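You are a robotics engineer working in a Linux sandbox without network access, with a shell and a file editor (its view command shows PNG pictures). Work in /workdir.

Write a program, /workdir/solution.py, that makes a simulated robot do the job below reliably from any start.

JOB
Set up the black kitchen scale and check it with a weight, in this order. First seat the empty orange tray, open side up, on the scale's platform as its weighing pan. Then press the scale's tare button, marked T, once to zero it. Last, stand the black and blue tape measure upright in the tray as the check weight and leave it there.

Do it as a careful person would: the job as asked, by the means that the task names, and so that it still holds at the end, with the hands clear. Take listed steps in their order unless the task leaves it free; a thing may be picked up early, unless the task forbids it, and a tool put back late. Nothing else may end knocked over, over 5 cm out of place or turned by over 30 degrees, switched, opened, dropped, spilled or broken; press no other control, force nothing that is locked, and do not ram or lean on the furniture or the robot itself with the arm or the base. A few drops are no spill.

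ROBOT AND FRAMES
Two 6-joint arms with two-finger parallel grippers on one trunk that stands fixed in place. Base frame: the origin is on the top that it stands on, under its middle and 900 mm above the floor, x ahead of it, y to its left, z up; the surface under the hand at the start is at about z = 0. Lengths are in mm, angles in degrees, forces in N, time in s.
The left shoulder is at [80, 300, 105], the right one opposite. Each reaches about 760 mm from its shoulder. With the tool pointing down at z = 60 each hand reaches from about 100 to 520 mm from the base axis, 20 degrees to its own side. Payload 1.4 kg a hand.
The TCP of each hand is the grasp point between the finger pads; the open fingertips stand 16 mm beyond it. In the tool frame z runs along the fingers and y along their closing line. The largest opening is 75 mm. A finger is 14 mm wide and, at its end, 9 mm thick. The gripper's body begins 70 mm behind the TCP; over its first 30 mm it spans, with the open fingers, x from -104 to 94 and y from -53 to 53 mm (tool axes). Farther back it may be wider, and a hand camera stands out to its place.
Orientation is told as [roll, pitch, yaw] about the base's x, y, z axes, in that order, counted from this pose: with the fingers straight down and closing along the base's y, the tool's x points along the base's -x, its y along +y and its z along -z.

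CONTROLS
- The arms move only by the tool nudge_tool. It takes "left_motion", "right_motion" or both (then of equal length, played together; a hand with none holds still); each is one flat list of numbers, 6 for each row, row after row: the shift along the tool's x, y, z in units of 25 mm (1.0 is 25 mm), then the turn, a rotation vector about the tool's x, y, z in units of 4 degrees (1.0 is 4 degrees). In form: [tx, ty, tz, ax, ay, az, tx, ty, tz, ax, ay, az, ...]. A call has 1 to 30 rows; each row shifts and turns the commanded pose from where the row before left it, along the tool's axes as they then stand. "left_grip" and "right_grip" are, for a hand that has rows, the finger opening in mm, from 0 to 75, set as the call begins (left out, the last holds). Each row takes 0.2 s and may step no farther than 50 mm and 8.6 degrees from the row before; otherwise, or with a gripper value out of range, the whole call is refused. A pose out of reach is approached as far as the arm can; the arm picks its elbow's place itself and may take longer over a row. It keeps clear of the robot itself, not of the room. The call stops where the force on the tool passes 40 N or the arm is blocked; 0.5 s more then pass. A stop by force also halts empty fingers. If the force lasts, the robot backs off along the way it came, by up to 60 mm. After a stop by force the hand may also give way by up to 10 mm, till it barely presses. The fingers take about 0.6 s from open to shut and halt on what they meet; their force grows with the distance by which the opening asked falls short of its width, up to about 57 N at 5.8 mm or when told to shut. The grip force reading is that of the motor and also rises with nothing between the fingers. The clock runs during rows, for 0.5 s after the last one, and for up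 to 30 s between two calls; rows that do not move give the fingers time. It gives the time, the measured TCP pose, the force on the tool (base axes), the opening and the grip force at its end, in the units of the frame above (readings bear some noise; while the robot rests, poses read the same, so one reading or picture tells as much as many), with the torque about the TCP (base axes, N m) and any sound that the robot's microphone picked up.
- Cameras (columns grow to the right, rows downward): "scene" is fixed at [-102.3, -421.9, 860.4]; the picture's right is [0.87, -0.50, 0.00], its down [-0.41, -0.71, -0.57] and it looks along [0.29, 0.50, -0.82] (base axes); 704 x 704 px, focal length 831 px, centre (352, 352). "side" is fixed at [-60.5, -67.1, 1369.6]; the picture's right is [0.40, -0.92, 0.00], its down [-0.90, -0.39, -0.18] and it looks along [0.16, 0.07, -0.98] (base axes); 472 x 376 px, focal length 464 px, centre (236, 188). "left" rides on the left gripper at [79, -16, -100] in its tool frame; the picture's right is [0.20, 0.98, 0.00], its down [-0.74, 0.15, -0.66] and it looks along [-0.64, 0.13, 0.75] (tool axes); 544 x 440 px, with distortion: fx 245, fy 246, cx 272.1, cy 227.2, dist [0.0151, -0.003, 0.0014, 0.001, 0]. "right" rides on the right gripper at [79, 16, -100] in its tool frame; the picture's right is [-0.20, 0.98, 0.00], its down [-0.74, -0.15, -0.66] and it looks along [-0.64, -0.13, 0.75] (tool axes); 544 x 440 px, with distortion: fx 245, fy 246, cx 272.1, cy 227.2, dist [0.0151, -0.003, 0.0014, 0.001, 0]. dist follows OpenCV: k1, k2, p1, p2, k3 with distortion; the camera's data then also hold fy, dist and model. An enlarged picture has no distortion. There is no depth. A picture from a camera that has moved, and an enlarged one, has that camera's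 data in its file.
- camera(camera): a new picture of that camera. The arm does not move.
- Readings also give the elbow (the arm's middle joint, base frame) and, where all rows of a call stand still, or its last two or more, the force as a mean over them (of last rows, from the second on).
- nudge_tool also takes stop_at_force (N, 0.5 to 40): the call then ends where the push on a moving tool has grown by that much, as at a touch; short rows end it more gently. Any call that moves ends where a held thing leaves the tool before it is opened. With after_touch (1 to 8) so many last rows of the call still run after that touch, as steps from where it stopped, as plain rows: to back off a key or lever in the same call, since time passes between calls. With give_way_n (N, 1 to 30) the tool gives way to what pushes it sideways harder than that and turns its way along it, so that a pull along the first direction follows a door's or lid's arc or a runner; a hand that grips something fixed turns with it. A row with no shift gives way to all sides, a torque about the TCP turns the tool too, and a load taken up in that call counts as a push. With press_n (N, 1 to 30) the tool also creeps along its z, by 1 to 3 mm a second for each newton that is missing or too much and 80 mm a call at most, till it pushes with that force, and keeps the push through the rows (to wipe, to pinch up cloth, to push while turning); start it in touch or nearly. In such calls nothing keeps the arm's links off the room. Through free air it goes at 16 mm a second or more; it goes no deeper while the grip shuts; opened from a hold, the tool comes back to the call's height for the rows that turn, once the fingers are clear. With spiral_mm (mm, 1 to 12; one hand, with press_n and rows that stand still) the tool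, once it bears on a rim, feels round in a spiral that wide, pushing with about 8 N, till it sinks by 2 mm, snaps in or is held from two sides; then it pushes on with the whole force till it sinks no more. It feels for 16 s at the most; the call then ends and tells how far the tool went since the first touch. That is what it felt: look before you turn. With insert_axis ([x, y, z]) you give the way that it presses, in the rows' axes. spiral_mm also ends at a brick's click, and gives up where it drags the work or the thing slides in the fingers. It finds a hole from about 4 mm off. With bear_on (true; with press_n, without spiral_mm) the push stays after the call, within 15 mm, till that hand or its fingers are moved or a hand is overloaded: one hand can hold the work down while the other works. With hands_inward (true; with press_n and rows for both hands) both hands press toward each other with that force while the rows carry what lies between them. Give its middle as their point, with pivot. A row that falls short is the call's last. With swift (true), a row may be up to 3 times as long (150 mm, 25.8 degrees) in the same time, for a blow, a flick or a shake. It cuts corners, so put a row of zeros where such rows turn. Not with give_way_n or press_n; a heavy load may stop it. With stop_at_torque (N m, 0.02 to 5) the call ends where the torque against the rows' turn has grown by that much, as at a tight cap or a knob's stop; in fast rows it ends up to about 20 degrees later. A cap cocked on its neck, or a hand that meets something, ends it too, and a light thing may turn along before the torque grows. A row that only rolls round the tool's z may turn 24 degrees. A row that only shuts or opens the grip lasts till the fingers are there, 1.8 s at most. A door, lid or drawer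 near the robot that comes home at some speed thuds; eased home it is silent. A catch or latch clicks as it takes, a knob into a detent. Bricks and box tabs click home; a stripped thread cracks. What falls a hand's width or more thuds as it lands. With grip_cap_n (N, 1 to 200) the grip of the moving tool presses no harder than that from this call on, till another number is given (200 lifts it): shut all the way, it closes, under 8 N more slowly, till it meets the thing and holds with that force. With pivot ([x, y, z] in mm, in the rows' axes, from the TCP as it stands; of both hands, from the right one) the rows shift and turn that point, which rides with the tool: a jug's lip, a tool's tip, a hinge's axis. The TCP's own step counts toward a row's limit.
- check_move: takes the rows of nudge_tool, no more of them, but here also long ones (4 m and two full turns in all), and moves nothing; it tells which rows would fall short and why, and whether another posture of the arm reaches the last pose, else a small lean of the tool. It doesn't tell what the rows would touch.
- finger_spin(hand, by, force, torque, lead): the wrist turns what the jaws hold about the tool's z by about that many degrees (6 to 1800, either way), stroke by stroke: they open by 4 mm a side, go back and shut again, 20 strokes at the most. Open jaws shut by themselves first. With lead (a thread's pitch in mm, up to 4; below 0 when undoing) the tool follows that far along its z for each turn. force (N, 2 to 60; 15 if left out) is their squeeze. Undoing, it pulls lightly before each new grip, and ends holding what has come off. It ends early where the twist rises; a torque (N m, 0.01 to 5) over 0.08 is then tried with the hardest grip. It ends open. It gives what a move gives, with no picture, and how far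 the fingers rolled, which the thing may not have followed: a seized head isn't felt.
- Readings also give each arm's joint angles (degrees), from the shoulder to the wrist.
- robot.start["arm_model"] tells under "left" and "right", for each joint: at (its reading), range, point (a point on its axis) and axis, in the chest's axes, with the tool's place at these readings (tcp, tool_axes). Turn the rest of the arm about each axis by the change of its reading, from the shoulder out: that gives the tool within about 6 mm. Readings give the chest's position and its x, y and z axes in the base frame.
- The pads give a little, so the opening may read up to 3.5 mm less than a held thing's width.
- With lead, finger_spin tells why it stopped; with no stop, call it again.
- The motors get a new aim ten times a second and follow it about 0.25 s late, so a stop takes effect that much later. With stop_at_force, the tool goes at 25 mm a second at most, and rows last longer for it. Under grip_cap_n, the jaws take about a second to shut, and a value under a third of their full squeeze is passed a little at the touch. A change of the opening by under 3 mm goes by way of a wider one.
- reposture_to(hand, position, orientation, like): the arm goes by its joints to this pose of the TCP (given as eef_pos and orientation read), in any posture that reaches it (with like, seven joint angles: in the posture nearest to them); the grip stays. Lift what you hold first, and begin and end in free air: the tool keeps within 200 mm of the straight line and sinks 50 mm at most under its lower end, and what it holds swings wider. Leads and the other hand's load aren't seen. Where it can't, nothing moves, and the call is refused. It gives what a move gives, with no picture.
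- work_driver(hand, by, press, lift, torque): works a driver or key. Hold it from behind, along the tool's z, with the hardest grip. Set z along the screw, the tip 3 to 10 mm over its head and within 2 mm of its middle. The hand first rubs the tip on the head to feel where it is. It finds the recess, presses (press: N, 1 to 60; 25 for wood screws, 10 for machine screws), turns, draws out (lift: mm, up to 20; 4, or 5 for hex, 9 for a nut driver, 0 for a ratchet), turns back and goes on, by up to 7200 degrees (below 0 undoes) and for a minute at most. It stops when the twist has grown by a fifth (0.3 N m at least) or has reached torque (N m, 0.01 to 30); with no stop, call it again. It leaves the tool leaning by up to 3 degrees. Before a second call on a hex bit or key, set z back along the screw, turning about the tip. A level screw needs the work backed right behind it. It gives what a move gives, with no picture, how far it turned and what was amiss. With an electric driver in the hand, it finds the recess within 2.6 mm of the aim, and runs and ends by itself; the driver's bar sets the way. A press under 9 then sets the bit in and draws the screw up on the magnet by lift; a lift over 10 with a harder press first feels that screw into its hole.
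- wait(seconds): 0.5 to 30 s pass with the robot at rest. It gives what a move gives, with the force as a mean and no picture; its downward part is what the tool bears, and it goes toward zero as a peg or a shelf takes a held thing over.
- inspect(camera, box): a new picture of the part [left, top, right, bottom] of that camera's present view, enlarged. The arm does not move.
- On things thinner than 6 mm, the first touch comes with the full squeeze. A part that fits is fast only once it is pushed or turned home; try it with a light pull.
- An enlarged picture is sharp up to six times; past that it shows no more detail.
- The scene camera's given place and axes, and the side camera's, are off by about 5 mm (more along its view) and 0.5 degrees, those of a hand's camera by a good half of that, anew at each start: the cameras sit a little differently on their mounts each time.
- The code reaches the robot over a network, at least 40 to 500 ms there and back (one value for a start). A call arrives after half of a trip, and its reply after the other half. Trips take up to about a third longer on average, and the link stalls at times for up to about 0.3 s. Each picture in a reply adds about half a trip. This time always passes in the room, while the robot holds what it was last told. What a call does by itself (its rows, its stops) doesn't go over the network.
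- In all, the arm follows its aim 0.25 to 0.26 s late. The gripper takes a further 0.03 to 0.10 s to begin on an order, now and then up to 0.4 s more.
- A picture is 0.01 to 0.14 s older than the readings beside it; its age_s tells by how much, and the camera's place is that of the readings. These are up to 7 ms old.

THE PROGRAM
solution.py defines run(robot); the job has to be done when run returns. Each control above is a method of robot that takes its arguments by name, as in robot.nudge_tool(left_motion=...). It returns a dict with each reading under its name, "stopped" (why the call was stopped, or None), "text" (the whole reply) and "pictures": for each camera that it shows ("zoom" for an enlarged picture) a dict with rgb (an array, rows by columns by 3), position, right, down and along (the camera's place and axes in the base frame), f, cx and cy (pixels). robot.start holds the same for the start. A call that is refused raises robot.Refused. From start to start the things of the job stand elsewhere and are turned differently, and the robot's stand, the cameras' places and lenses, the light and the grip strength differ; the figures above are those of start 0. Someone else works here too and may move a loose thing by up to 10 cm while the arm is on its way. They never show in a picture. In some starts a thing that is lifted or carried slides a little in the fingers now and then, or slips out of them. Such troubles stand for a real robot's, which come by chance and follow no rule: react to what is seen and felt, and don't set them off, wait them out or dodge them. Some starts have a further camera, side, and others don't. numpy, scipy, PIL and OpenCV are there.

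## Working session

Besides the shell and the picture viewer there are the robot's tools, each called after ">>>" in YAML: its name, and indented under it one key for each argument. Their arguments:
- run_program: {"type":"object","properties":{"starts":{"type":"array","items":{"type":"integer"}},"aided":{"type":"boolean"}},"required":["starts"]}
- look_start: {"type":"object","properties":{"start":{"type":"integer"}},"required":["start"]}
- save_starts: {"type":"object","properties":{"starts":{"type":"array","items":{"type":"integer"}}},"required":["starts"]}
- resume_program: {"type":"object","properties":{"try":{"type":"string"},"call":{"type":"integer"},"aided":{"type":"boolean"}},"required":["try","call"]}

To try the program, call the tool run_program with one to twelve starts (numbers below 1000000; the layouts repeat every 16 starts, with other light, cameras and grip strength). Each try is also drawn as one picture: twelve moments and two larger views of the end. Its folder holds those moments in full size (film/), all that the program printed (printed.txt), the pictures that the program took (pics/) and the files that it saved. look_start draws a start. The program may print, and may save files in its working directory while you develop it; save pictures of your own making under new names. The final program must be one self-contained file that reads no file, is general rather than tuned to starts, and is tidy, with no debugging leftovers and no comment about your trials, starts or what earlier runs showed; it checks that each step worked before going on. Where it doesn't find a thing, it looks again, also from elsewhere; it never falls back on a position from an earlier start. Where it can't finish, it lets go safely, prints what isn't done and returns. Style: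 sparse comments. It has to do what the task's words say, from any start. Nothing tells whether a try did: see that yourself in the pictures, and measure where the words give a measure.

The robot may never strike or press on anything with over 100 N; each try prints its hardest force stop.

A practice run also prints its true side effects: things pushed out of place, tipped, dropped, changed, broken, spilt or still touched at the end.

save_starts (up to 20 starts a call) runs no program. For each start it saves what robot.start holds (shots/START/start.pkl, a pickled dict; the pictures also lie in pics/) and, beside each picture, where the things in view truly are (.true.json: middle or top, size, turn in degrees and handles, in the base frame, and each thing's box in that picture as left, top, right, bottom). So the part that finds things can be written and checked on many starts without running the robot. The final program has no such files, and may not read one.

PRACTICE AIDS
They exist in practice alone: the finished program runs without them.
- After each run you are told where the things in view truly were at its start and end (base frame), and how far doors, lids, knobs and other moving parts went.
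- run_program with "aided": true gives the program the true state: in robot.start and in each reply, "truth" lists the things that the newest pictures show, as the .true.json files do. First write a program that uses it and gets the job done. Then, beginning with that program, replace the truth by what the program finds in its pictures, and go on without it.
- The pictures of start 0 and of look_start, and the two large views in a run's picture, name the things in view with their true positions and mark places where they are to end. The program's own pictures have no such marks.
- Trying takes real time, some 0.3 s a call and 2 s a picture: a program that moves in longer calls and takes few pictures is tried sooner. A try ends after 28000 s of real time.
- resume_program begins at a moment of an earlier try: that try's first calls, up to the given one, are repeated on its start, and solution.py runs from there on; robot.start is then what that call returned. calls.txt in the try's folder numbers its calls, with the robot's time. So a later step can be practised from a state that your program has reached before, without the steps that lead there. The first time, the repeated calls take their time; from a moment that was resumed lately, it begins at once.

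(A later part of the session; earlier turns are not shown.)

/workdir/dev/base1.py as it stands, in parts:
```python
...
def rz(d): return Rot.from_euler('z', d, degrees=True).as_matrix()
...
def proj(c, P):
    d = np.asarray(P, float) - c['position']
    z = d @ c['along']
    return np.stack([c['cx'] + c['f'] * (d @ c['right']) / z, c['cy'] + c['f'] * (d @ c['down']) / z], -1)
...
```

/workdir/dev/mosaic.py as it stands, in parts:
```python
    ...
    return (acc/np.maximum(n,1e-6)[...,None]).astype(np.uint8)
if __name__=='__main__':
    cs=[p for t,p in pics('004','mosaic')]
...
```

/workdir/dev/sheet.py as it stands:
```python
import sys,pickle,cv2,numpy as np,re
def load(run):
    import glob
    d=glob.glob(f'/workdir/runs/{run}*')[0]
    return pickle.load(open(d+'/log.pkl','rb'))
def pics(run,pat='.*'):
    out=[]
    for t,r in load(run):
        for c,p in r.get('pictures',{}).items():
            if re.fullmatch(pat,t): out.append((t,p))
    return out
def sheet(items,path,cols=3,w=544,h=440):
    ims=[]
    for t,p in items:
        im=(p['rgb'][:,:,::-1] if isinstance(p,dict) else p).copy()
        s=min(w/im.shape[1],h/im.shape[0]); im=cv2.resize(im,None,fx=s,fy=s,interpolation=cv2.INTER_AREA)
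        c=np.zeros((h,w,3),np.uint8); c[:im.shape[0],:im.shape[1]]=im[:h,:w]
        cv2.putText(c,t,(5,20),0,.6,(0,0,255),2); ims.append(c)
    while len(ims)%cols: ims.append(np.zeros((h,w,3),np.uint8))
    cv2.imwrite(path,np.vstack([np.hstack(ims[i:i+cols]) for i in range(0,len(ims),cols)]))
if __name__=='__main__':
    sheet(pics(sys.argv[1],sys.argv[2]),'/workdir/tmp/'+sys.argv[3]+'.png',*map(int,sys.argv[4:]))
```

>>> run_program:
  starts: [4,6,7,8,11,15]
  aided: true

```text
start 4: the program ran to its end; ended at 14 s after 10 calls; force stops 0; side effects: none; picture: runs/005_start4/film.png
truly, at the start (base frame, mm): printed tray middle [190.0, 109.0, 15.0], turned 0.0 degrees; kitchen scale pan top [448.0, 70.0, 18.0], turned -90.0 degrees; kitchen scale tare button middle [344.0, 15.0, 19.0], slid to -0.0 (shut 0.0, open 2.0); tape measure middle [26.0, -139.0, 33.0], turned -18.0 degrees; dryer heat dial middle [382.0, 300.0, 57.0], turned to 0.0 degrees (shut 0.0, open 180.0); printed block middle [400.0, -250.0, 18.0], turned -90.0 degrees; printed cup middle [400.0, -150.0, 38.0], turned -90.0 degrees; failed print middle [320.0, 303.0, 9.0], turned -90.0 degrees; printed knob middle [300.0, -175.0, 13.0], turned 132.0 degrees; glass cleaner bottle middle [430.0, -370.0, 112.0], turned 110.0 degrees; dryer lid middle [533.0, 360.0, 98.0], turned to -0.0 degrees (shut 0.0, open 100.0); dryer start button middle [385.0, 430.0, 53.0], slid to -0.0 (shut 0.0, open 2.0); spool dryer middle [509.0, 360.0, 46.0], turned -90.0 degrees; sponge middle [460.0, 198.0, 16.0]; lid middle [410.0, -50.0, 94.0], turned -90.0 degrees; scorched coaster middle [300.0, 215.0, 3.0], turned -82.0 degrees
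truly, at the end (base frame, mm): printed tray middle [190.0, 109.0, 15.0], turned 0.0 degrees; kitchen scale pan top [448.0, 70.0, 18.0], turned -90.0 degrees; kitchen scale tare button middle [344.0, 15.0, 19.0], slid to -0.0 (shut 0.0, open 2.0); tape measure middle [26.0, -139.0, 33.0], turned -18.0 degrees; pair of laser goggles middle [249.0, 414.0, 25.0], turned -86.0 degrees; plywood coaster middle [175.0, 530.0, 3.0], turned -87.0 degrees; engraver mains cord middle [272.0, 611.0, 21.0]; cleaning cloth middle [248.0, -322.0, 1.0]; clip lever middle [337.0, 499.0, 10.0], turned to -0.0 degrees (shut 0.0, open 35.0); binder clip middle [334.0, 497.0, 5.0], turned -60.0 degrees; dryer start button middle [385.0, 430.0, 53.0], slid to -0.0 (shut 0.0, open 2.0); clip lever middle [151.0, 287.0, 10.0], turned to -0.0 degrees (shut 0.0, open 35.0); glue stick cap middle [180.0, 230.0, 79.0], turned -90.0 degrees; binder clip middle [151.0, 284.0, 5.0], turned 10.0 degrees; glass cleaner bottle middle [430.0, -370.0, 112.0], turned 110.0 degrees; glue stick middle [180.0, 230.0, 39.0], turned -90.0 degrees
truly, parts that move: kitchen scale tare button slides from 0 (shut) to 2 (open) mm: -0 at the start, -0 to -0 on the way, -0 at the end; dryer heat dial turns from 0 (shut) to 180 (open) degrees: 0 at the start, 0 to 0 on the way, 0 at the end; dryer lid turns from 0 (shut) to 100 (open) degrees: -0 at the start, -0 to -0 on the way, -0 at the end; dryer start button slides from 0 (shut) to 2 (open) mm: -0 at the start, -0 to -0 on the way, -0 at the end; glass cleaner bottle trigger turns from 0 (shut) to 20 (open) degrees: -0 at the start, -0 to -0 on the way, -0 at the end; clip lever turns from 0 (shut) to 35 (open) degrees: -0 at the start, -0 to -0 on the way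, -0 at the end; clip lever turns from 0 (shut) to 35 (open) degrees: -0 at the start, -0 to -0 on the way, -0 at the end; engraver power switch turns from -12 (shut) to 12 (open) degrees: -12 at the start, -12 to -12 on the way, -12 at the end
up t 2.7 read [269.8 300.1 208.2] [ -0.1 -12.1  -0.1] F [ 2.2 -0.3  2.3] gap 74.8 0.1 None []
park t 5.5 read [178.1 470.1 210.8] [  0.3 -12.   54.8] F [-2.4 -1.3 -2.5] gap 74.8 0.1 None []
up t 7.7 read [ 262.6 -257.4  207.6] [ -0.  -11.9  11.7] F [2.2 1.1 2.4] gap 75.2 0.2 None []
park t 11.1 read [ 181.6 -469.7  209.7] [  0.  -12.2 -54.4] F [-1.3  0.8 -3. ] gap 75.2 0.0 None []

start 6: the program ran to its end; ended at 12 s after 10 calls; force stops 0; side effects: none; picture: runs/005_start6/film.png
truly, at the start (base frame, mm): printed tray middle [240.0, 109.0, 15.0], turned 0.0 degrees; kitchen scale pan top [498.0, 70.0, 18.0], turned -90.0 degrees; kitchen scale tare button middle [394.0, 15.0, 19.0], slid to -0.0 (shut 0.0, open 2.0); tape measure middle [71.0, -109.0, 33.0], turned -177.0 degrees; dryer heat dial middle [432.0, 300.0, 57.0], turned to 0.0 degrees (shut 0.0, open 180.0); failed print middle [370.0, 303.0, 9.0], turned -90.0 degrees; printed knob middle [350.0, -175.0, 13.0], turned 132.0 degrees; printed block middle [450.0, -250.0, 18.0], turned -90.0 degrees; printed cup middle [450.0, -150.0, 38.0], turned -90.0 degrees; dryer start button middle [435.0, 430.0, 53.0], slid to -0.0 (shut 0.0, open 2.0); scorched coaster middle [350.0, 215.0, 3.0], turned -82.0 degrees; glass cleaner bottle middle [480.0, -370.0, 112.0], turned 110.0 degrees; lid middle [460.0, -50.0, 94.0], turned -90.0 degrees; glue stick cap middle [230.0, 230.0, 79.0], turned -90.0 degrees; cleaning cloth middle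 [298.0, -322.0, 1.0]; sponge middle [510.0, 198.0, 16.0]
truly, at the end (base frame, mm): printed tray middle [240.0, 109.0, 15.0], turned 0.0 degrees; kitchen scale pan top [498.0, 70.0, 18.0], turned -90.0 degrees; kitchen scale tare button middle [394.0, 15.0, 19.0], slid to -0.0 (shut 0.0, open 2.0); tape measure middle [71.0, -109.0, 33.0], turned -177.0 degrees; pair of laser goggles middle [299.0, 414.0, 25.0], turned -86.0 degrees; plywood coaster middle [225.0, 530.0, 3.0], turned -87.0 degrees; engraver mains cord middle [322.0, 611.0, 21.0]; clip lever middle [201.0, 287.0, 10.0], turned to -0.0 degrees (shut 0.0, open 35.0); binder clip middle [201.0, 284.0, 5.0], turned 10.0 degrees; glue stick cap middle [230.0, 230.0, 79.0], turned -90.0 degrees; cleaning cloth middle [298.0, -322.0, 1.0]; clip lever middle [387.0, 499.0, 10.0], turned to -0.0 degrees (shut 0.0, open 35.0); binder clip middle [384.0, 497.0, 5.0], turned -60.0 degrees; glue stick middle [230.0, 230.0, 39.0], turned -90.0 degrees; dryer start button middle [435.0, 430.0, 53.0], slid to -0.0 (shut 0.0, open 2.0); failed print middle [370.0, 303.0, 9.0], turned -90.0 degrees
truly, parts that move: kitchen scale tare button slides from 0 (shut) to 2 (open) mm: -0 at the start, -0 to -0 on the way, -0 at the end; dryer heat dial turns from 0 (shut) to 180 (open) degrees: 0 at the start, 0 to 0 on the way, 0 at the end; dryer start button slides from 0 (shut) to 2 (open) mm: -0 at the start, -0 to -0 on the way, -0 at the end; clip lever turns from 0 (shut) to 35 (open) degrees: -0 at the start, -0 to -0 on the way, -0 at the end; glass cleaner bottle trigger turns from 0 (shut) to 20 (open) degrees: -0 at the start, -0 to -0 on the way, -0 at the end; clip lever turns from 0 (shut) to 35 (open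) degrees: -0 at the start, -0 to -0 on the way, -0 at the end; engraver power switch turns from -12 (shut) to 12 (open) degrees: -12 at the start, -12 to -12 on the way, -12 at the end; clip lever turns from 0 (shut) to 35 (open) degrees: -0 at the start, -0 to -0 on the way, -0 at the end
up t 2.4 read [270.4 299.6 206.6] [ -0.1 -12.1  -0.2] F [ 1.6 -0.8  1.9] gap 75.0 0.0 None []
park t 5.2 read [175.9 469.9 210.3] [  0.4 -12.1  55.2] F [1.2 1.  2.5] gap 75.0 0.1 None []
up t 7.2 read [ 264.8 -254.3  209.9] [  0.2 -12.4  11.8] F [1.9 0.2 1.4] gap 75.0 0.1 None []
park t 10.5 read [ 178.3 -470.   208.5] [ -0.7 -12.1 -54.8] F [-0.2  1.3 -1.5] gap 75.0 0.0 None []

start 7: the program ran to its end; ended at 12 s after 10 calls; force stops 0; side effects: none; picture: runs/005_start7/film.png
truly, at the start (base frame, mm): printed tray middle [212.0, -369.0, 15.0], turned -177.0 degrees; kitchen scale pan top [498.0, -430.0, 18.0], turned -90.0 degrees; kitchen scale tare button middle [394.0, -485.0, 19.0], slid to -0.0 (shut 0.0, open 2.0); tape measure middle [-10.0, -550.0, 33.0], turned 166.0 degrees; engraver start button middle [238.0, 270.0, 53.0], slid to -0.0 (shut 0.0, open 2.0); printed bracket middle [220.0, -545.0, 20.0], turned -16.0 degrees; laser head middle [441.0, 265.0, 147.0], slid to -0.0 (shut 0.0, open 310.0); engraver power switch middle [237.0, 205.0, 52.0], turned to -12.0 degrees (shut -12.0, open 12.0); printed gear middle [220.0, -475.0, 4.0], turned -90.0 degrees; sanding block middle [240.0, -620.0, 15.0], turned -10.0 degrees; printed cube middle [210.0, -685.0, 10.0], turned 58.0 degrees; printed gear middle [295.0, -490.0, 4.0], turned -53.0 degrees; printed bracket middle [325.0, -565.0, 20.0], turned 21.0 degrees; engraver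 gantry middle [452.0, 436.0, 117.0], slid to -0.0 (shut -80.0, open 110.0); printed cube middle [270.0, -685.0, 10.0], turned 95.0 degrees; engraver mains cord middle [322.0, 111.0, 21.0]
truly, at the end (base frame, mm): printed tray middle [212.0, -369.0, 15.0], turned -177.0 degrees; kitchen scale pan top [498.0, -430.0, 18.0], turned -90.0 degrees; kitchen scale tare button middle [394.0, -485.0, 19.0], slid to -0.0 (shut 0.0, open 2.0); tape measure middle [-10.0, -550.0, 33.0], turned 166.0 degrees; printed gear middle [220.0, -475.0, 4.0], turned -90.0 degrees; printed bracket middle [220.0, -545.0, 20.0], turned -16.0 degrees; printed gear middle [295.0, -490.0, 4.0], turned -53.0 degrees; glue stick cap middle [230.0, -270.0, 79.0], turned -90.0 degrees; sanding block middle [240.0, -620.0, 15.0], turned -10.0 degrees; printed bracket middle [325.0, -565.0, 20.0], turned 21.0 degrees; engraver start button middle [238.0, 270.0, 53.0], slid to -0.0 (shut 0.0, open 2.0); glue stick middle [230.0, -270.0, 39.0], turned -90.0 degrees; printed cube middle [210.0, -685.0, 10.0], turned 58.0 degrees; engraver gantry middle [452.0, 436.0, 117.0], slid to -0.0 (shut -80.0, open 110.0); printed cube middle [270.0, -685.0, 10.0], turned 95.0 degrees; engraver power switch middle [237.0, 205.0, 52.0], turned to -12.0 degrees (shut -12.0, open 12.0)
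truly, parts that move: kitchen scale tare button slides from 0 (shut) to 2 (open) mm: -0 at the start, -0 to -0 on the way, -0 at the end; engraver start button slides from 0 (shut) to 2 (open) mm: -0 at the start, -0 to -0 on the way, -0 at the end; laser head slides from 0 (shut) to 310 (open) mm: -0 at the start, -0 to -0 on the way, -0 at the end; engraver power switch turns from -12 (shut) to 12 (open) degrees: -12 at the start, -12 to -12 on the way, -12 at the end; engraver gantry slides from -80 (shut) to 110 (open) mm: -0 at the start, -0 to -0 on the way, -0 at the end
up t 1.9 read [268.5 298.9 207.5] [ -0.2 -12.1  -0. ] F [ 0.3 -0.1 -1.9] gap 75.0 0.1 None []
park t 4.9 read [180.5 470.  209.7] [  0.5 -12.   54.6] F [-1.4 -2.  -1.7] gap 75.0 0.1 None []
up t 7.9 read [ 167.6 -479.1  207.1] [ -0.2 -11.8 -58.7] F [ 0.7  0.1 -3.1] gap 75.1 0.1 None []
park t 9.1 read [ 179.8 -470.9  209.2] [  0.  -12.1 -55.1] F [ 0.5 -0.6  1.8] gap 75.1 0.0 None []

start 8: the program ran to its end; ended at 11 s after 10 calls; force stops 0; side effects: none; picture: runs/005_start8/film.png
truly, at the start (base frame, mm): printed tray middle [240.0, 109.0, 15.0], turned 0.0 degrees; kitchen scale pan top [498.0, 70.0, 18.0], turned -90.0 degrees; kitchen scale tare button middle [394.0, 15.0, 19.0], slid to -0.0 (shut 0.0, open 2.0); tape measure middle [106.0, -31.0, 33.0], turned -161.0 degrees; dryer heat dial middle [432.0, 300.0, 57.0], turned to 0.0 degrees (shut 0.0, open 180.0); failed print middle [370.0, 303.0, 9.0], turned -90.0 degrees; printed knob middle [350.0, -175.0, 13.0], turned 132.0 degrees; printed block middle [450.0, -250.0, 18.0], turned -90.0 degrees; printed cup middle [450.0, -150.0, 38.0], turned -90.0 degrees; dryer start button middle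 [435.0, 430.0, 53.0], slid to -0.0 (shut 0.0, open 2.0); scorched coaster middle [350.0, 215.0, 3.0], turned -82.0 degrees; printed cube middle [270.0, -185.0, 10.0], turned 95.0 degrees; glass cleaner bottle middle [480.0, -370.0, 112.0], turned 110.0 degrees; lid middle [460.0, -50.0, 94.0], turned -90.0 degrees; glue stick cap middle [230.0, 230.0, 79.0], turned -90.0 degrees; sponge middle [510.0, 198.0, 16.0]
truly, at the end (base frame, mm): printed tray middle [240.0, 109.0, 15.0], turned 0.0 degrees; kitchen scale pan top [498.0, 70.0, 18.0], turned -90.0 degrees; kitchen scale tare button middle [394.0, 15.0, 19.0], slid to -0.0 (shut 0.0, open 2.0); tape measure middle [106.0, -31.0, 33.0], turned -161.0 degrees; pair of laser goggles middle [299.0, 414.0, 25.0], turned -86.0 degrees; plywood coaster middle [225.0, 530.0, 3.0], turned -87.0 degrees; clip lever middle [201.0, 287.0, 10.0], turned to -0.0 degrees (shut 0.0, open 35.0); engraver mains cord middle [322.0, 611.0, 21.0]; binder clip middle [201.0, 284.0, 5.0], turned 10.0 degrees; glue stick cap middle [230.0, 230.0, 79.0], turned -90.0 degrees; cleaning cloth middle [298.0, -322.0, 1.0]; engraver power switch middle [237.0, 705.0, 52.0], turned to -12.0 degrees (shut -12.0, open 12.0); clip lever middle [387.0, 499.0, 10.0], turned to -0.0 degrees (shut 0.0, open 35.0); binder clip middle [384.0, 497.0, 5.0], turned -60.0 degrees; glue stick middle [230.0, 230.0, 39.0], turned -90.0 degrees; dryer start button middle [435.0, 430.0, 53.0], slid to -0.0 (shut 0.0, open 2.0)
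truly, parts that move: kitchen scale tare button slides from 0 (shut) to 2 (open) mm: -0 at the start, -0 to -0 on the way, -0 at the end; dryer heat dial turns from 0 (shut) to 180 (open) degrees: 0 at the start, 0 to 0 on the way, 0 at the end; dryer start button slides from 0 (shut) to 2 (open) mm: -0 at the start, -0 to -0 on the way, -0 at the end; glass cleaner bottle trigger turns from 0 (shut) to 20 (open) degrees: -0 at the start, -0 to -0 on the way, -0 at the end; clip lever turns from 0 (shut) to 35 (open) degrees: -0 at the start, -0 to -0 on the way, -0 at the end; clip lever turns from 0 (shut) to 35 (open) degrees: -0 at the start, -0 to -0 on the way, -0 at the end; engraver power switch turns from -12 (shut) to 12 (open) degrees: -12 at the start, -12 to -12 on the way, -12 at the end; clip lever turns from 0 (shut) to 35 (open) degrees: -0 at the start, -0 to -0 on the way, -0 at the end
up t 2.2 read [269.2 299.5 207.8] [ -0.2 -12.2  -0.2] F [ 2.6 -0.7  1.6] gap 74.8 0.1 None []
park t 4.9 read [178.1 470.  209.7] [  0.3 -12.1  55.1] F [2.  1.9 1.9] gap 74.8 0.0 None []
up t 6.8 read [ 265.  -254.8  208. ] [  0.1 -12.2  11.5] F [1.6 0.9 2.6] gap 74.6 0.1 None []
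park t 10.2 read [ 178.8 -473.9  209.8] [ -0.6 -12.1 -54.4] F [ 1.1 -0.5  1.5] gap 74.6 0.1 None []

start 11: the program ran to its end; ended at 12 s after 10 calls; force stops 0; side effects: none; picture: runs/005_start11/film.png
truly, at the start (base frame, mm): printed tray middle [240.0, 159.0, 15.0], turned 0.0 degrees; kitchen scale pan top [498.0, 120.0, 18.0], turned -90.0 degrees; kitchen scale tare button middle [394.0, 65.0, 19.0], slid to -0.0 (shut 0.0, open 2.0); tape measure middle [83.0, -7.0, 33.0], turned -84.0 degrees; dryer heat dial middle [432.0, 350.0, 57.0], turned to 0.0 degrees (shut 0.0, open 180.0); failed print middle [370.0, 353.0, 9.0], turned -90.0 degrees; scorched coaster middle [350.0, 265.0, 3.0], turned -82.0 degrees; cleaning cloth middle [298.0, -272.0, 1.0]; sponge middle [510.0, 248.0, 16.0]; glue stick cap middle [230.0, 280.0, 79.0], turned -90.0 degrees; glass cleaner bottle middle [480.0, -320.0, 112.0], turned 110.0 degrees; glue stick middle [230.0, 280.0, 39.0], turned -90.0 degrees; dryer start button middle [435.0, 480.0, 53.0], slid to -0.0 (shut 0.0, open 2.0); spool dryer middle [559.0, 410.0, 46.0], turned -90.0 degrees; printed cube middle [270.0, -135.0, 10.0], turned 95.0 degrees; printed block middle [450.0, -200.0, 18.0], turned -90.0 degrees
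truly, at the end (base frame, mm): printed tray middle [240.0, 159.0, 15.0], turned 0.0 degrees; kitchen scale pan top [498.0, 120.0, 18.0], turned -90.0 degrees; kitchen scale tare button middle [394.0, 65.0, 19.0], slid to -0.0 (shut 0.0, open 2.0); tape measure middle [83.0, -7.0, 33.0], turned -84.0 degrees; pair of laser goggles middle [299.0, 464.0, 25.0], turned -86.0 degrees; glue stick cap middle [230.0, 280.0, 79.0], turned -90.0 degrees; clip lever middle [201.0, 337.0, 10.0], turned to -0.0 degrees (shut 0.0, open 35.0); binder clip middle [201.0, 334.0, 5.0], turned 10.0 degrees; glue stick middle [230.0, 280.0, 39.0], turned -90.0 degrees; plywood coaster middle [225.0, 580.0, 3.0], turned -87.0 degrees; failed print middle [370.0, 353.0, 9.0], turned -90.0 degrees; dryer start button middle [435.0, 480.0, 53.0], slid to -0.0 (shut 0.0, open 2.0); clip lever middle [387.0, 549.0, 10.0], turned to -0.0 degrees (shut 0.0, open 35.0); binder clip middle [384.0, 547.0, 5.0], turned -60.0 degrees; dryer heat dial middle [432.0, 350.0, 57.0], turned to 0.0 degrees (shut 0.0, open 180.0); engraver mains cord middle [322.0, 661.0, 21.0]
truly, parts that move: kitchen scale tare button slides from 0 (shut) to 2 (open) mm: -0 at the start, -0 to -0 on the way, -0 at the end; dryer heat dial turns from 0 (shut) to 180 (open) degrees: 0 at the start, 0 to 0 on the way, 0 at the end; dryer start button slides from 0 (shut) to 2 (open) mm: -0 at the start, -0 to -0 on the way, -0 at the end; clip lever turns from 0 (shut) to 35 (open) degrees: -0 at the start, -0 to -0 on the way, -0 at the end; clip lever turns from 0 (shut) to 35 (open) degrees: -0 at the start, -0 to -0 on the way, -0 at the end; clip lever turns from 0 (shut) to 35 (open) degrees: -0 at the start,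 -0 to -0 on the way, -0 at the end
up t 2.5 read [267.8 297.7 208.6] [ -0.3 -12.1  -0.3] F [1.9 0.1 1.3] gap 75.0 0.1 None []
park t 5.5 read [177.9 472.6 208.5] [  0.2 -12.2  55. ] F [-0.7  0.  -1.2] gap 75.0 0.0 None []
up t 6.8 read [ 269.3 -297.3  207.2] [  0.2 -12.1   0.4] F [-0.2  0.5 -1.2] gap 74.8 0.0 None []
park t 9.7 read [ 176.5 -470.6  208.7] [ -0.5 -11.9 -55.2] F [-1.3  2.4 -1.7] gap 74.8 0.1 None []

start 15: the program ran to its end; ended at 11 s after 10 calls; force stops 0; side effects: none; picture: runs/005_start15/film.png
truly, at the start (base frame, mm): printed tray middle [240.0, 59.0, 15.0], turned 0.0 degrees; kitchen scale pan top [498.0, 20.0, 18.0], turned -90.0 degrees; kitchen scale tare button middle [394.0, -35.0, 19.0], slid to -0.0 (shut 0.0, open 2.0); tape measure middle [10.0, -120.0, 33.0], turned -180.0 degrees; dryer heat dial middle [432.0, 250.0, 57.0], turned to 0.0 degrees (shut 0.0, open 180.0); dryer start button middle [435.0, 380.0, 53.0], slid to -0.0 (shut 0.0, open 2.0); printed block middle [450.0, -300.0, 18.0], turned -90.0 degrees; failed print middle [370.0, 253.0, 9.0], turned -90.0 degrees; printed knob middle [350.0, -225.0, 13.0], turned 132.0 degrees; glass cleaner bottle middle [480.0, -420.0, 112.0], turned 110.0 degrees; printed cup middle [450.0, -200.0, 38.0], turned -90.0 degrees; spool dryer middle [559.0, 310.0, 46.0], turned -90.0 degrees; cleaning cloth middle [298.0, -372.0, 1.0]; glass cleaner bottle trigger middle [490.0, -449.0, 180.0], turned to -0.0 degrees (shut 0.0, open 20.0); pair of laser goggles middle [299.0, 364.0, 25.0], turned -86.0 degrees; scorched coaster middle [350.0, 165.0, 3.0], turned -82.0 degrees
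truly, at the end (base frame, mm): printed tray middle [240.0, 59.0, 15.0], turned 0.0 degrees; kitchen scale pan top [498.0, 20.0, 18.0], turned -90.0 degrees; tape measure middle [10.0, -120.0, 33.0], turned -180.0 degrees; plywood coaster middle [225.0, 480.0, 3.0], turned -87.0 degrees; pair of laser goggles middle [299.0, 364.0, 25.0], turned -86.0 degrees; engraver mains cord middle [322.0, 561.0, 21.0]; cleaning cloth middle [298.0, -372.0, 1.0]; clip lever middle [387.0, 449.0, 10.0], turned to -0.0 degrees (shut 0.0, open 35.0); binder clip middle [384.0, 447.0, 5.0], turned -60.0 degrees; clip lever middle [201.0, 237.0, 10.0], turned to -0.0 degrees (shut 0.0, open 35.0); dryer start button middle [435.0, 380.0, 53.0], slid to -0.0 (shut 0.0, open 2.0); printed cube middle [210.0, -235.0, 10.0], turned 58.0 degrees; glue stick cap middle [230.0, 180.0, 79.0], turned -90.0 degrees; printed cube middle [270.0, -235.0, 10.0], turned 95.0 degrees; engraver plug middle [470.0, 548.0, 48.0], turned -90.0 degrees; glue stick middle [230.0, 180.0, 39.0], turned -90.0 degrees
truly, parts that move: kitchen scale tare button slides from 0 (shut) to 2 (open) mm: -0 at the start, -0 to -0 on the way, -0 at the end; dryer heat dial turns from 0 (shut) to 180 (open) degrees: 0 at the start, 0 to 0 on the way, 0 at the end; dryer start button slides from 0 (shut) to 2 (open) mm: -0 at the start, -0 to -0 on the way, -0 at the end; glass cleaner bottle trigger turns from 0 (shut) to 20 (open) degrees: -0 at the start, -0 to -0 on the way, -0 at the end; clip lever turns from 0 (shut) to 35 (open) degrees: -0 at the start, -0 to -0 on the way, -0 at the end; engraver power switch turns from -12 (shut) to 12 (open) degrees: -12 at the start, -12 to -12 on the way, -12 at the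 end; clip lever turns from 0 (shut) to 35 (open) degrees: -0 at the start, -0 to -0 on the way, -0 at the end; clip lever turns from 0 (shut) to 35 (open) degrees: -0 at the start, -0 to -0 on the way, -0 at the end
up t 2.4 read [269.3 299.  208.4] [  0.  -11.9  -0.1] F [ 2.1 -0.5  2.5] gap 75.2 0.1 None []
park t 5.2 read [178.8 470.8 208.5] [  0.1 -12.   54.6] F [ 0.8 -0.4 -0.3] gap 75.2 0.1 None []
up t 7.2 read [ 269.2 -298.6  208.3] [  0.1 -12.1   0. ] F [ 0.9 -0.8  0.8] gap 74.9 0.0 None []
park t 10.0 read [ 176.3 -470.3  209.1] [ -0.1 -12.1 -55. ] F [-0.7  1.6 -1.6] gap 74.9 0.1 None []
```

```bash
cd /workdir/dev
python3 -c "
from sheet import *
a=[];b=[]
for s in [4,6,7,8,11,15]:
    a+=[(str(s),p) for t,p in pics(f'005_start{s}','ztape')]
    b+=[(str(s),p) for t,p in pics(f'005_start{s}','zgripL')]
sheet(a,'../tmp/a.png',3,500,500); sheet([b[0],b[1],b[3],b[4]],'../tmp/b.png',2,704,704)
"
```

```text
(no output)
```

View /workdir/tmp/a.png

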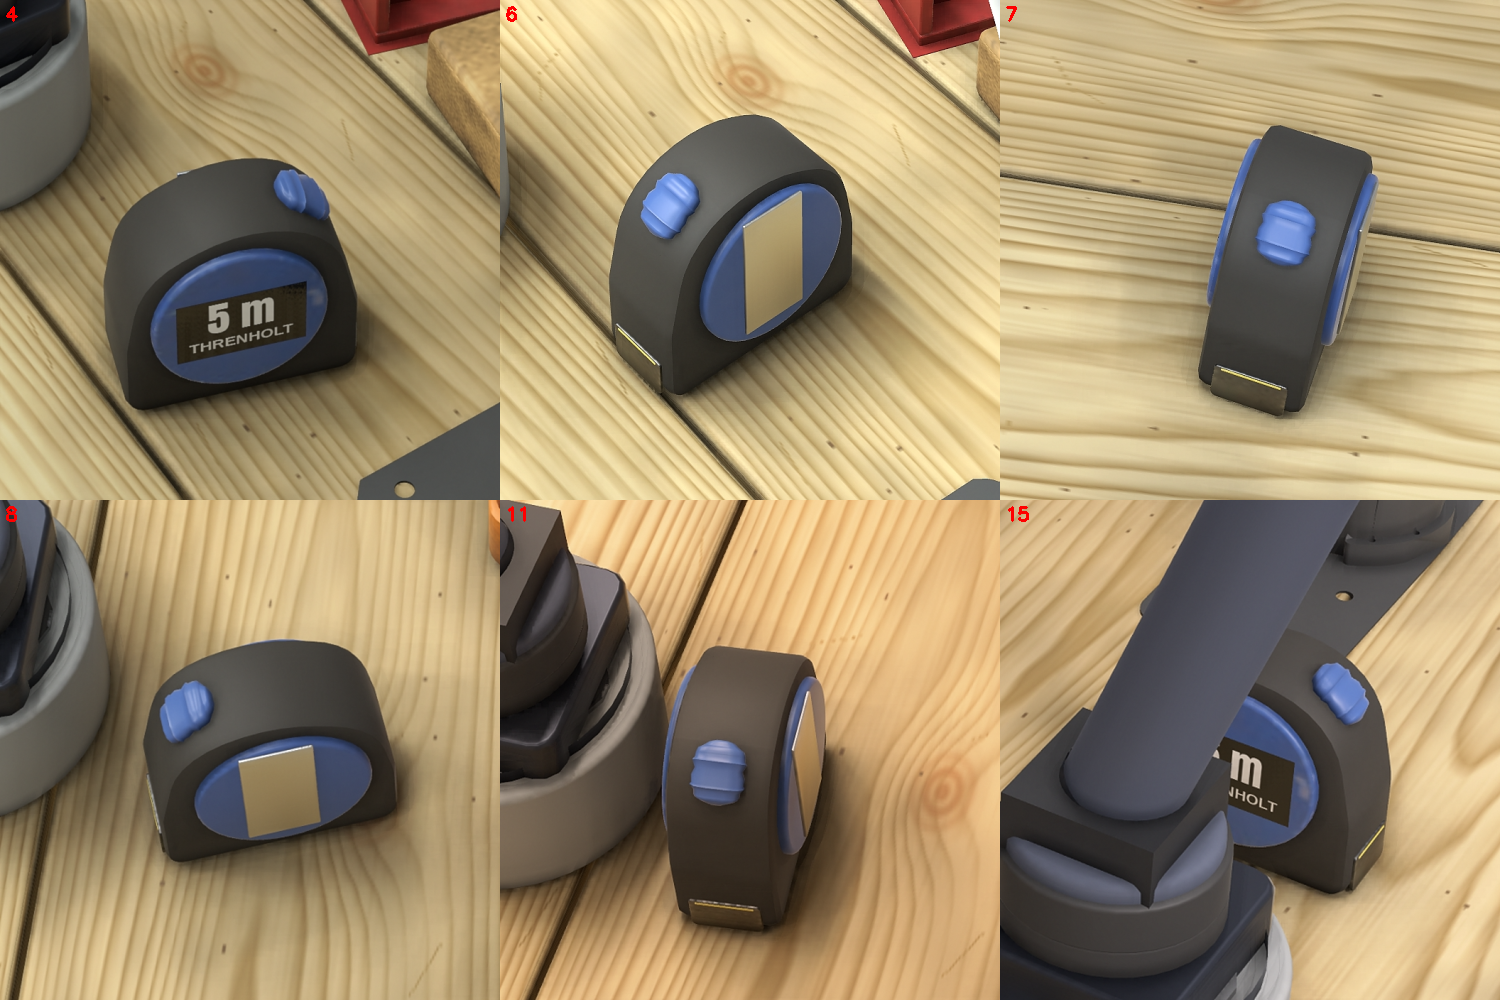

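View /workdir/tmp/b.png

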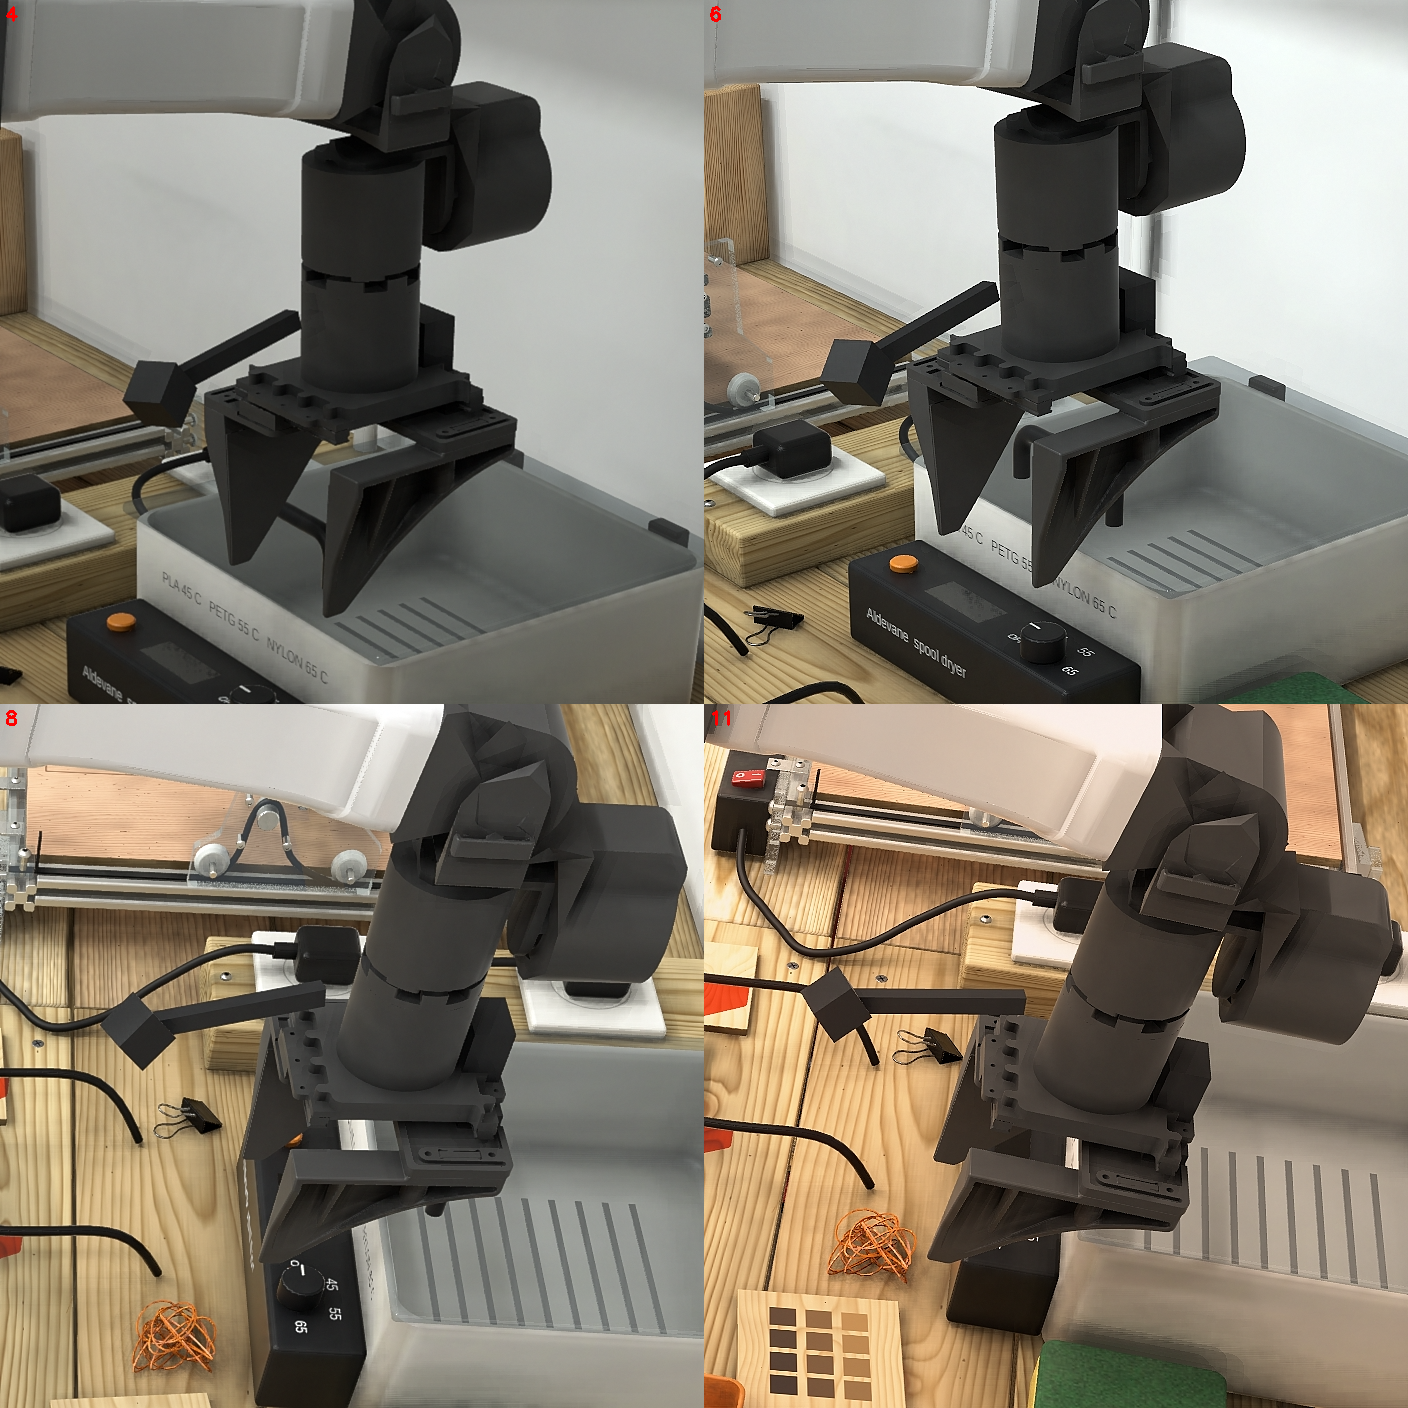

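```bash
cd /workdir/dev; cat > rectp.py <<'EOF'
from mosaic import *
def plane(c,o,ex,ey,a0,a1,b0,b1,s,grid=10):
    A,B=np.meshgrid(a0+(np.arange(int((a1-a0)*s))+.5)/s,b1-(np.arange(int((b1-b0)*s))+.5)/s)
    u=proj(c,np.array(o)+A[...,None]*np.array(ex)+B[...,None]*np.array(ey)).astype(np.float32)-.5
    im=cv2.remap(c['rgb'][:,:,::-1].copy(),u[...,0],u[...,1],cv2.INTER_CUBIC)
    im=(255*(im/255.)**.7).astype(np.uint8); ov=im.copy()
    for a in range(int(np.ceil(a0/grid))*grid,int(a1),grid): cv2.line(ov,(int((a-a0)*s),0),(int((a-a0)*s),im.shape[0]),(0,255,0)); cv2.putText(im,str(a),(int((a-a0)*s),12),0,.4,(0,0,255))
    for b in range(int(np.ceil(b0/grid))*grid,int(b1),grid): cv2.line(ov,(0,int((b1-b)*s)),(im.shape[1],int((b1-b)*s)),(0,255,0)); cv2.putText(im,str(b),(0,int((b1-b)*s)),0,.4,(0,0,255))
    return cv2.addWeighted(im,.8,ov,.2,0)
if __name__=='__main__':
    o=[]
    for s,ctr,yaw,sg in [(4,[26,-139,0],-18,-1),(6,[71,-109,0],-177,1)]:
        c=pics(f'005_start{s}','ztape')[0][1]; R=rz(yaw)
        o.append(plane(c,np.array(ctr)+R[:,1]*16*sg,R[:,0],[0,0,1],-55,55,-20,90,6))
    top=np.hstack(o)
    L=load('005_start8'); st=L[0][1]; c=pics('005_start8','zgripL')[0][1]
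    g=plane(c,np.array(st['left_eef_pos'])+[0,-45,0],[1,0,0],[0,0,1],-130,170,-50,200,2.2,20)
    c=pics('005_start8','scene')[0][1]
    m=plane(c,[0,0,0],[1,0,0],[0,0,1],-200,100,-20,230,2.2,20)
    cv2.imwrite('../tmp/a.png',np.vstack([top,np.hstack([g,m])]))
EOF
python3 rectp.py
```

```text
(no output)
```

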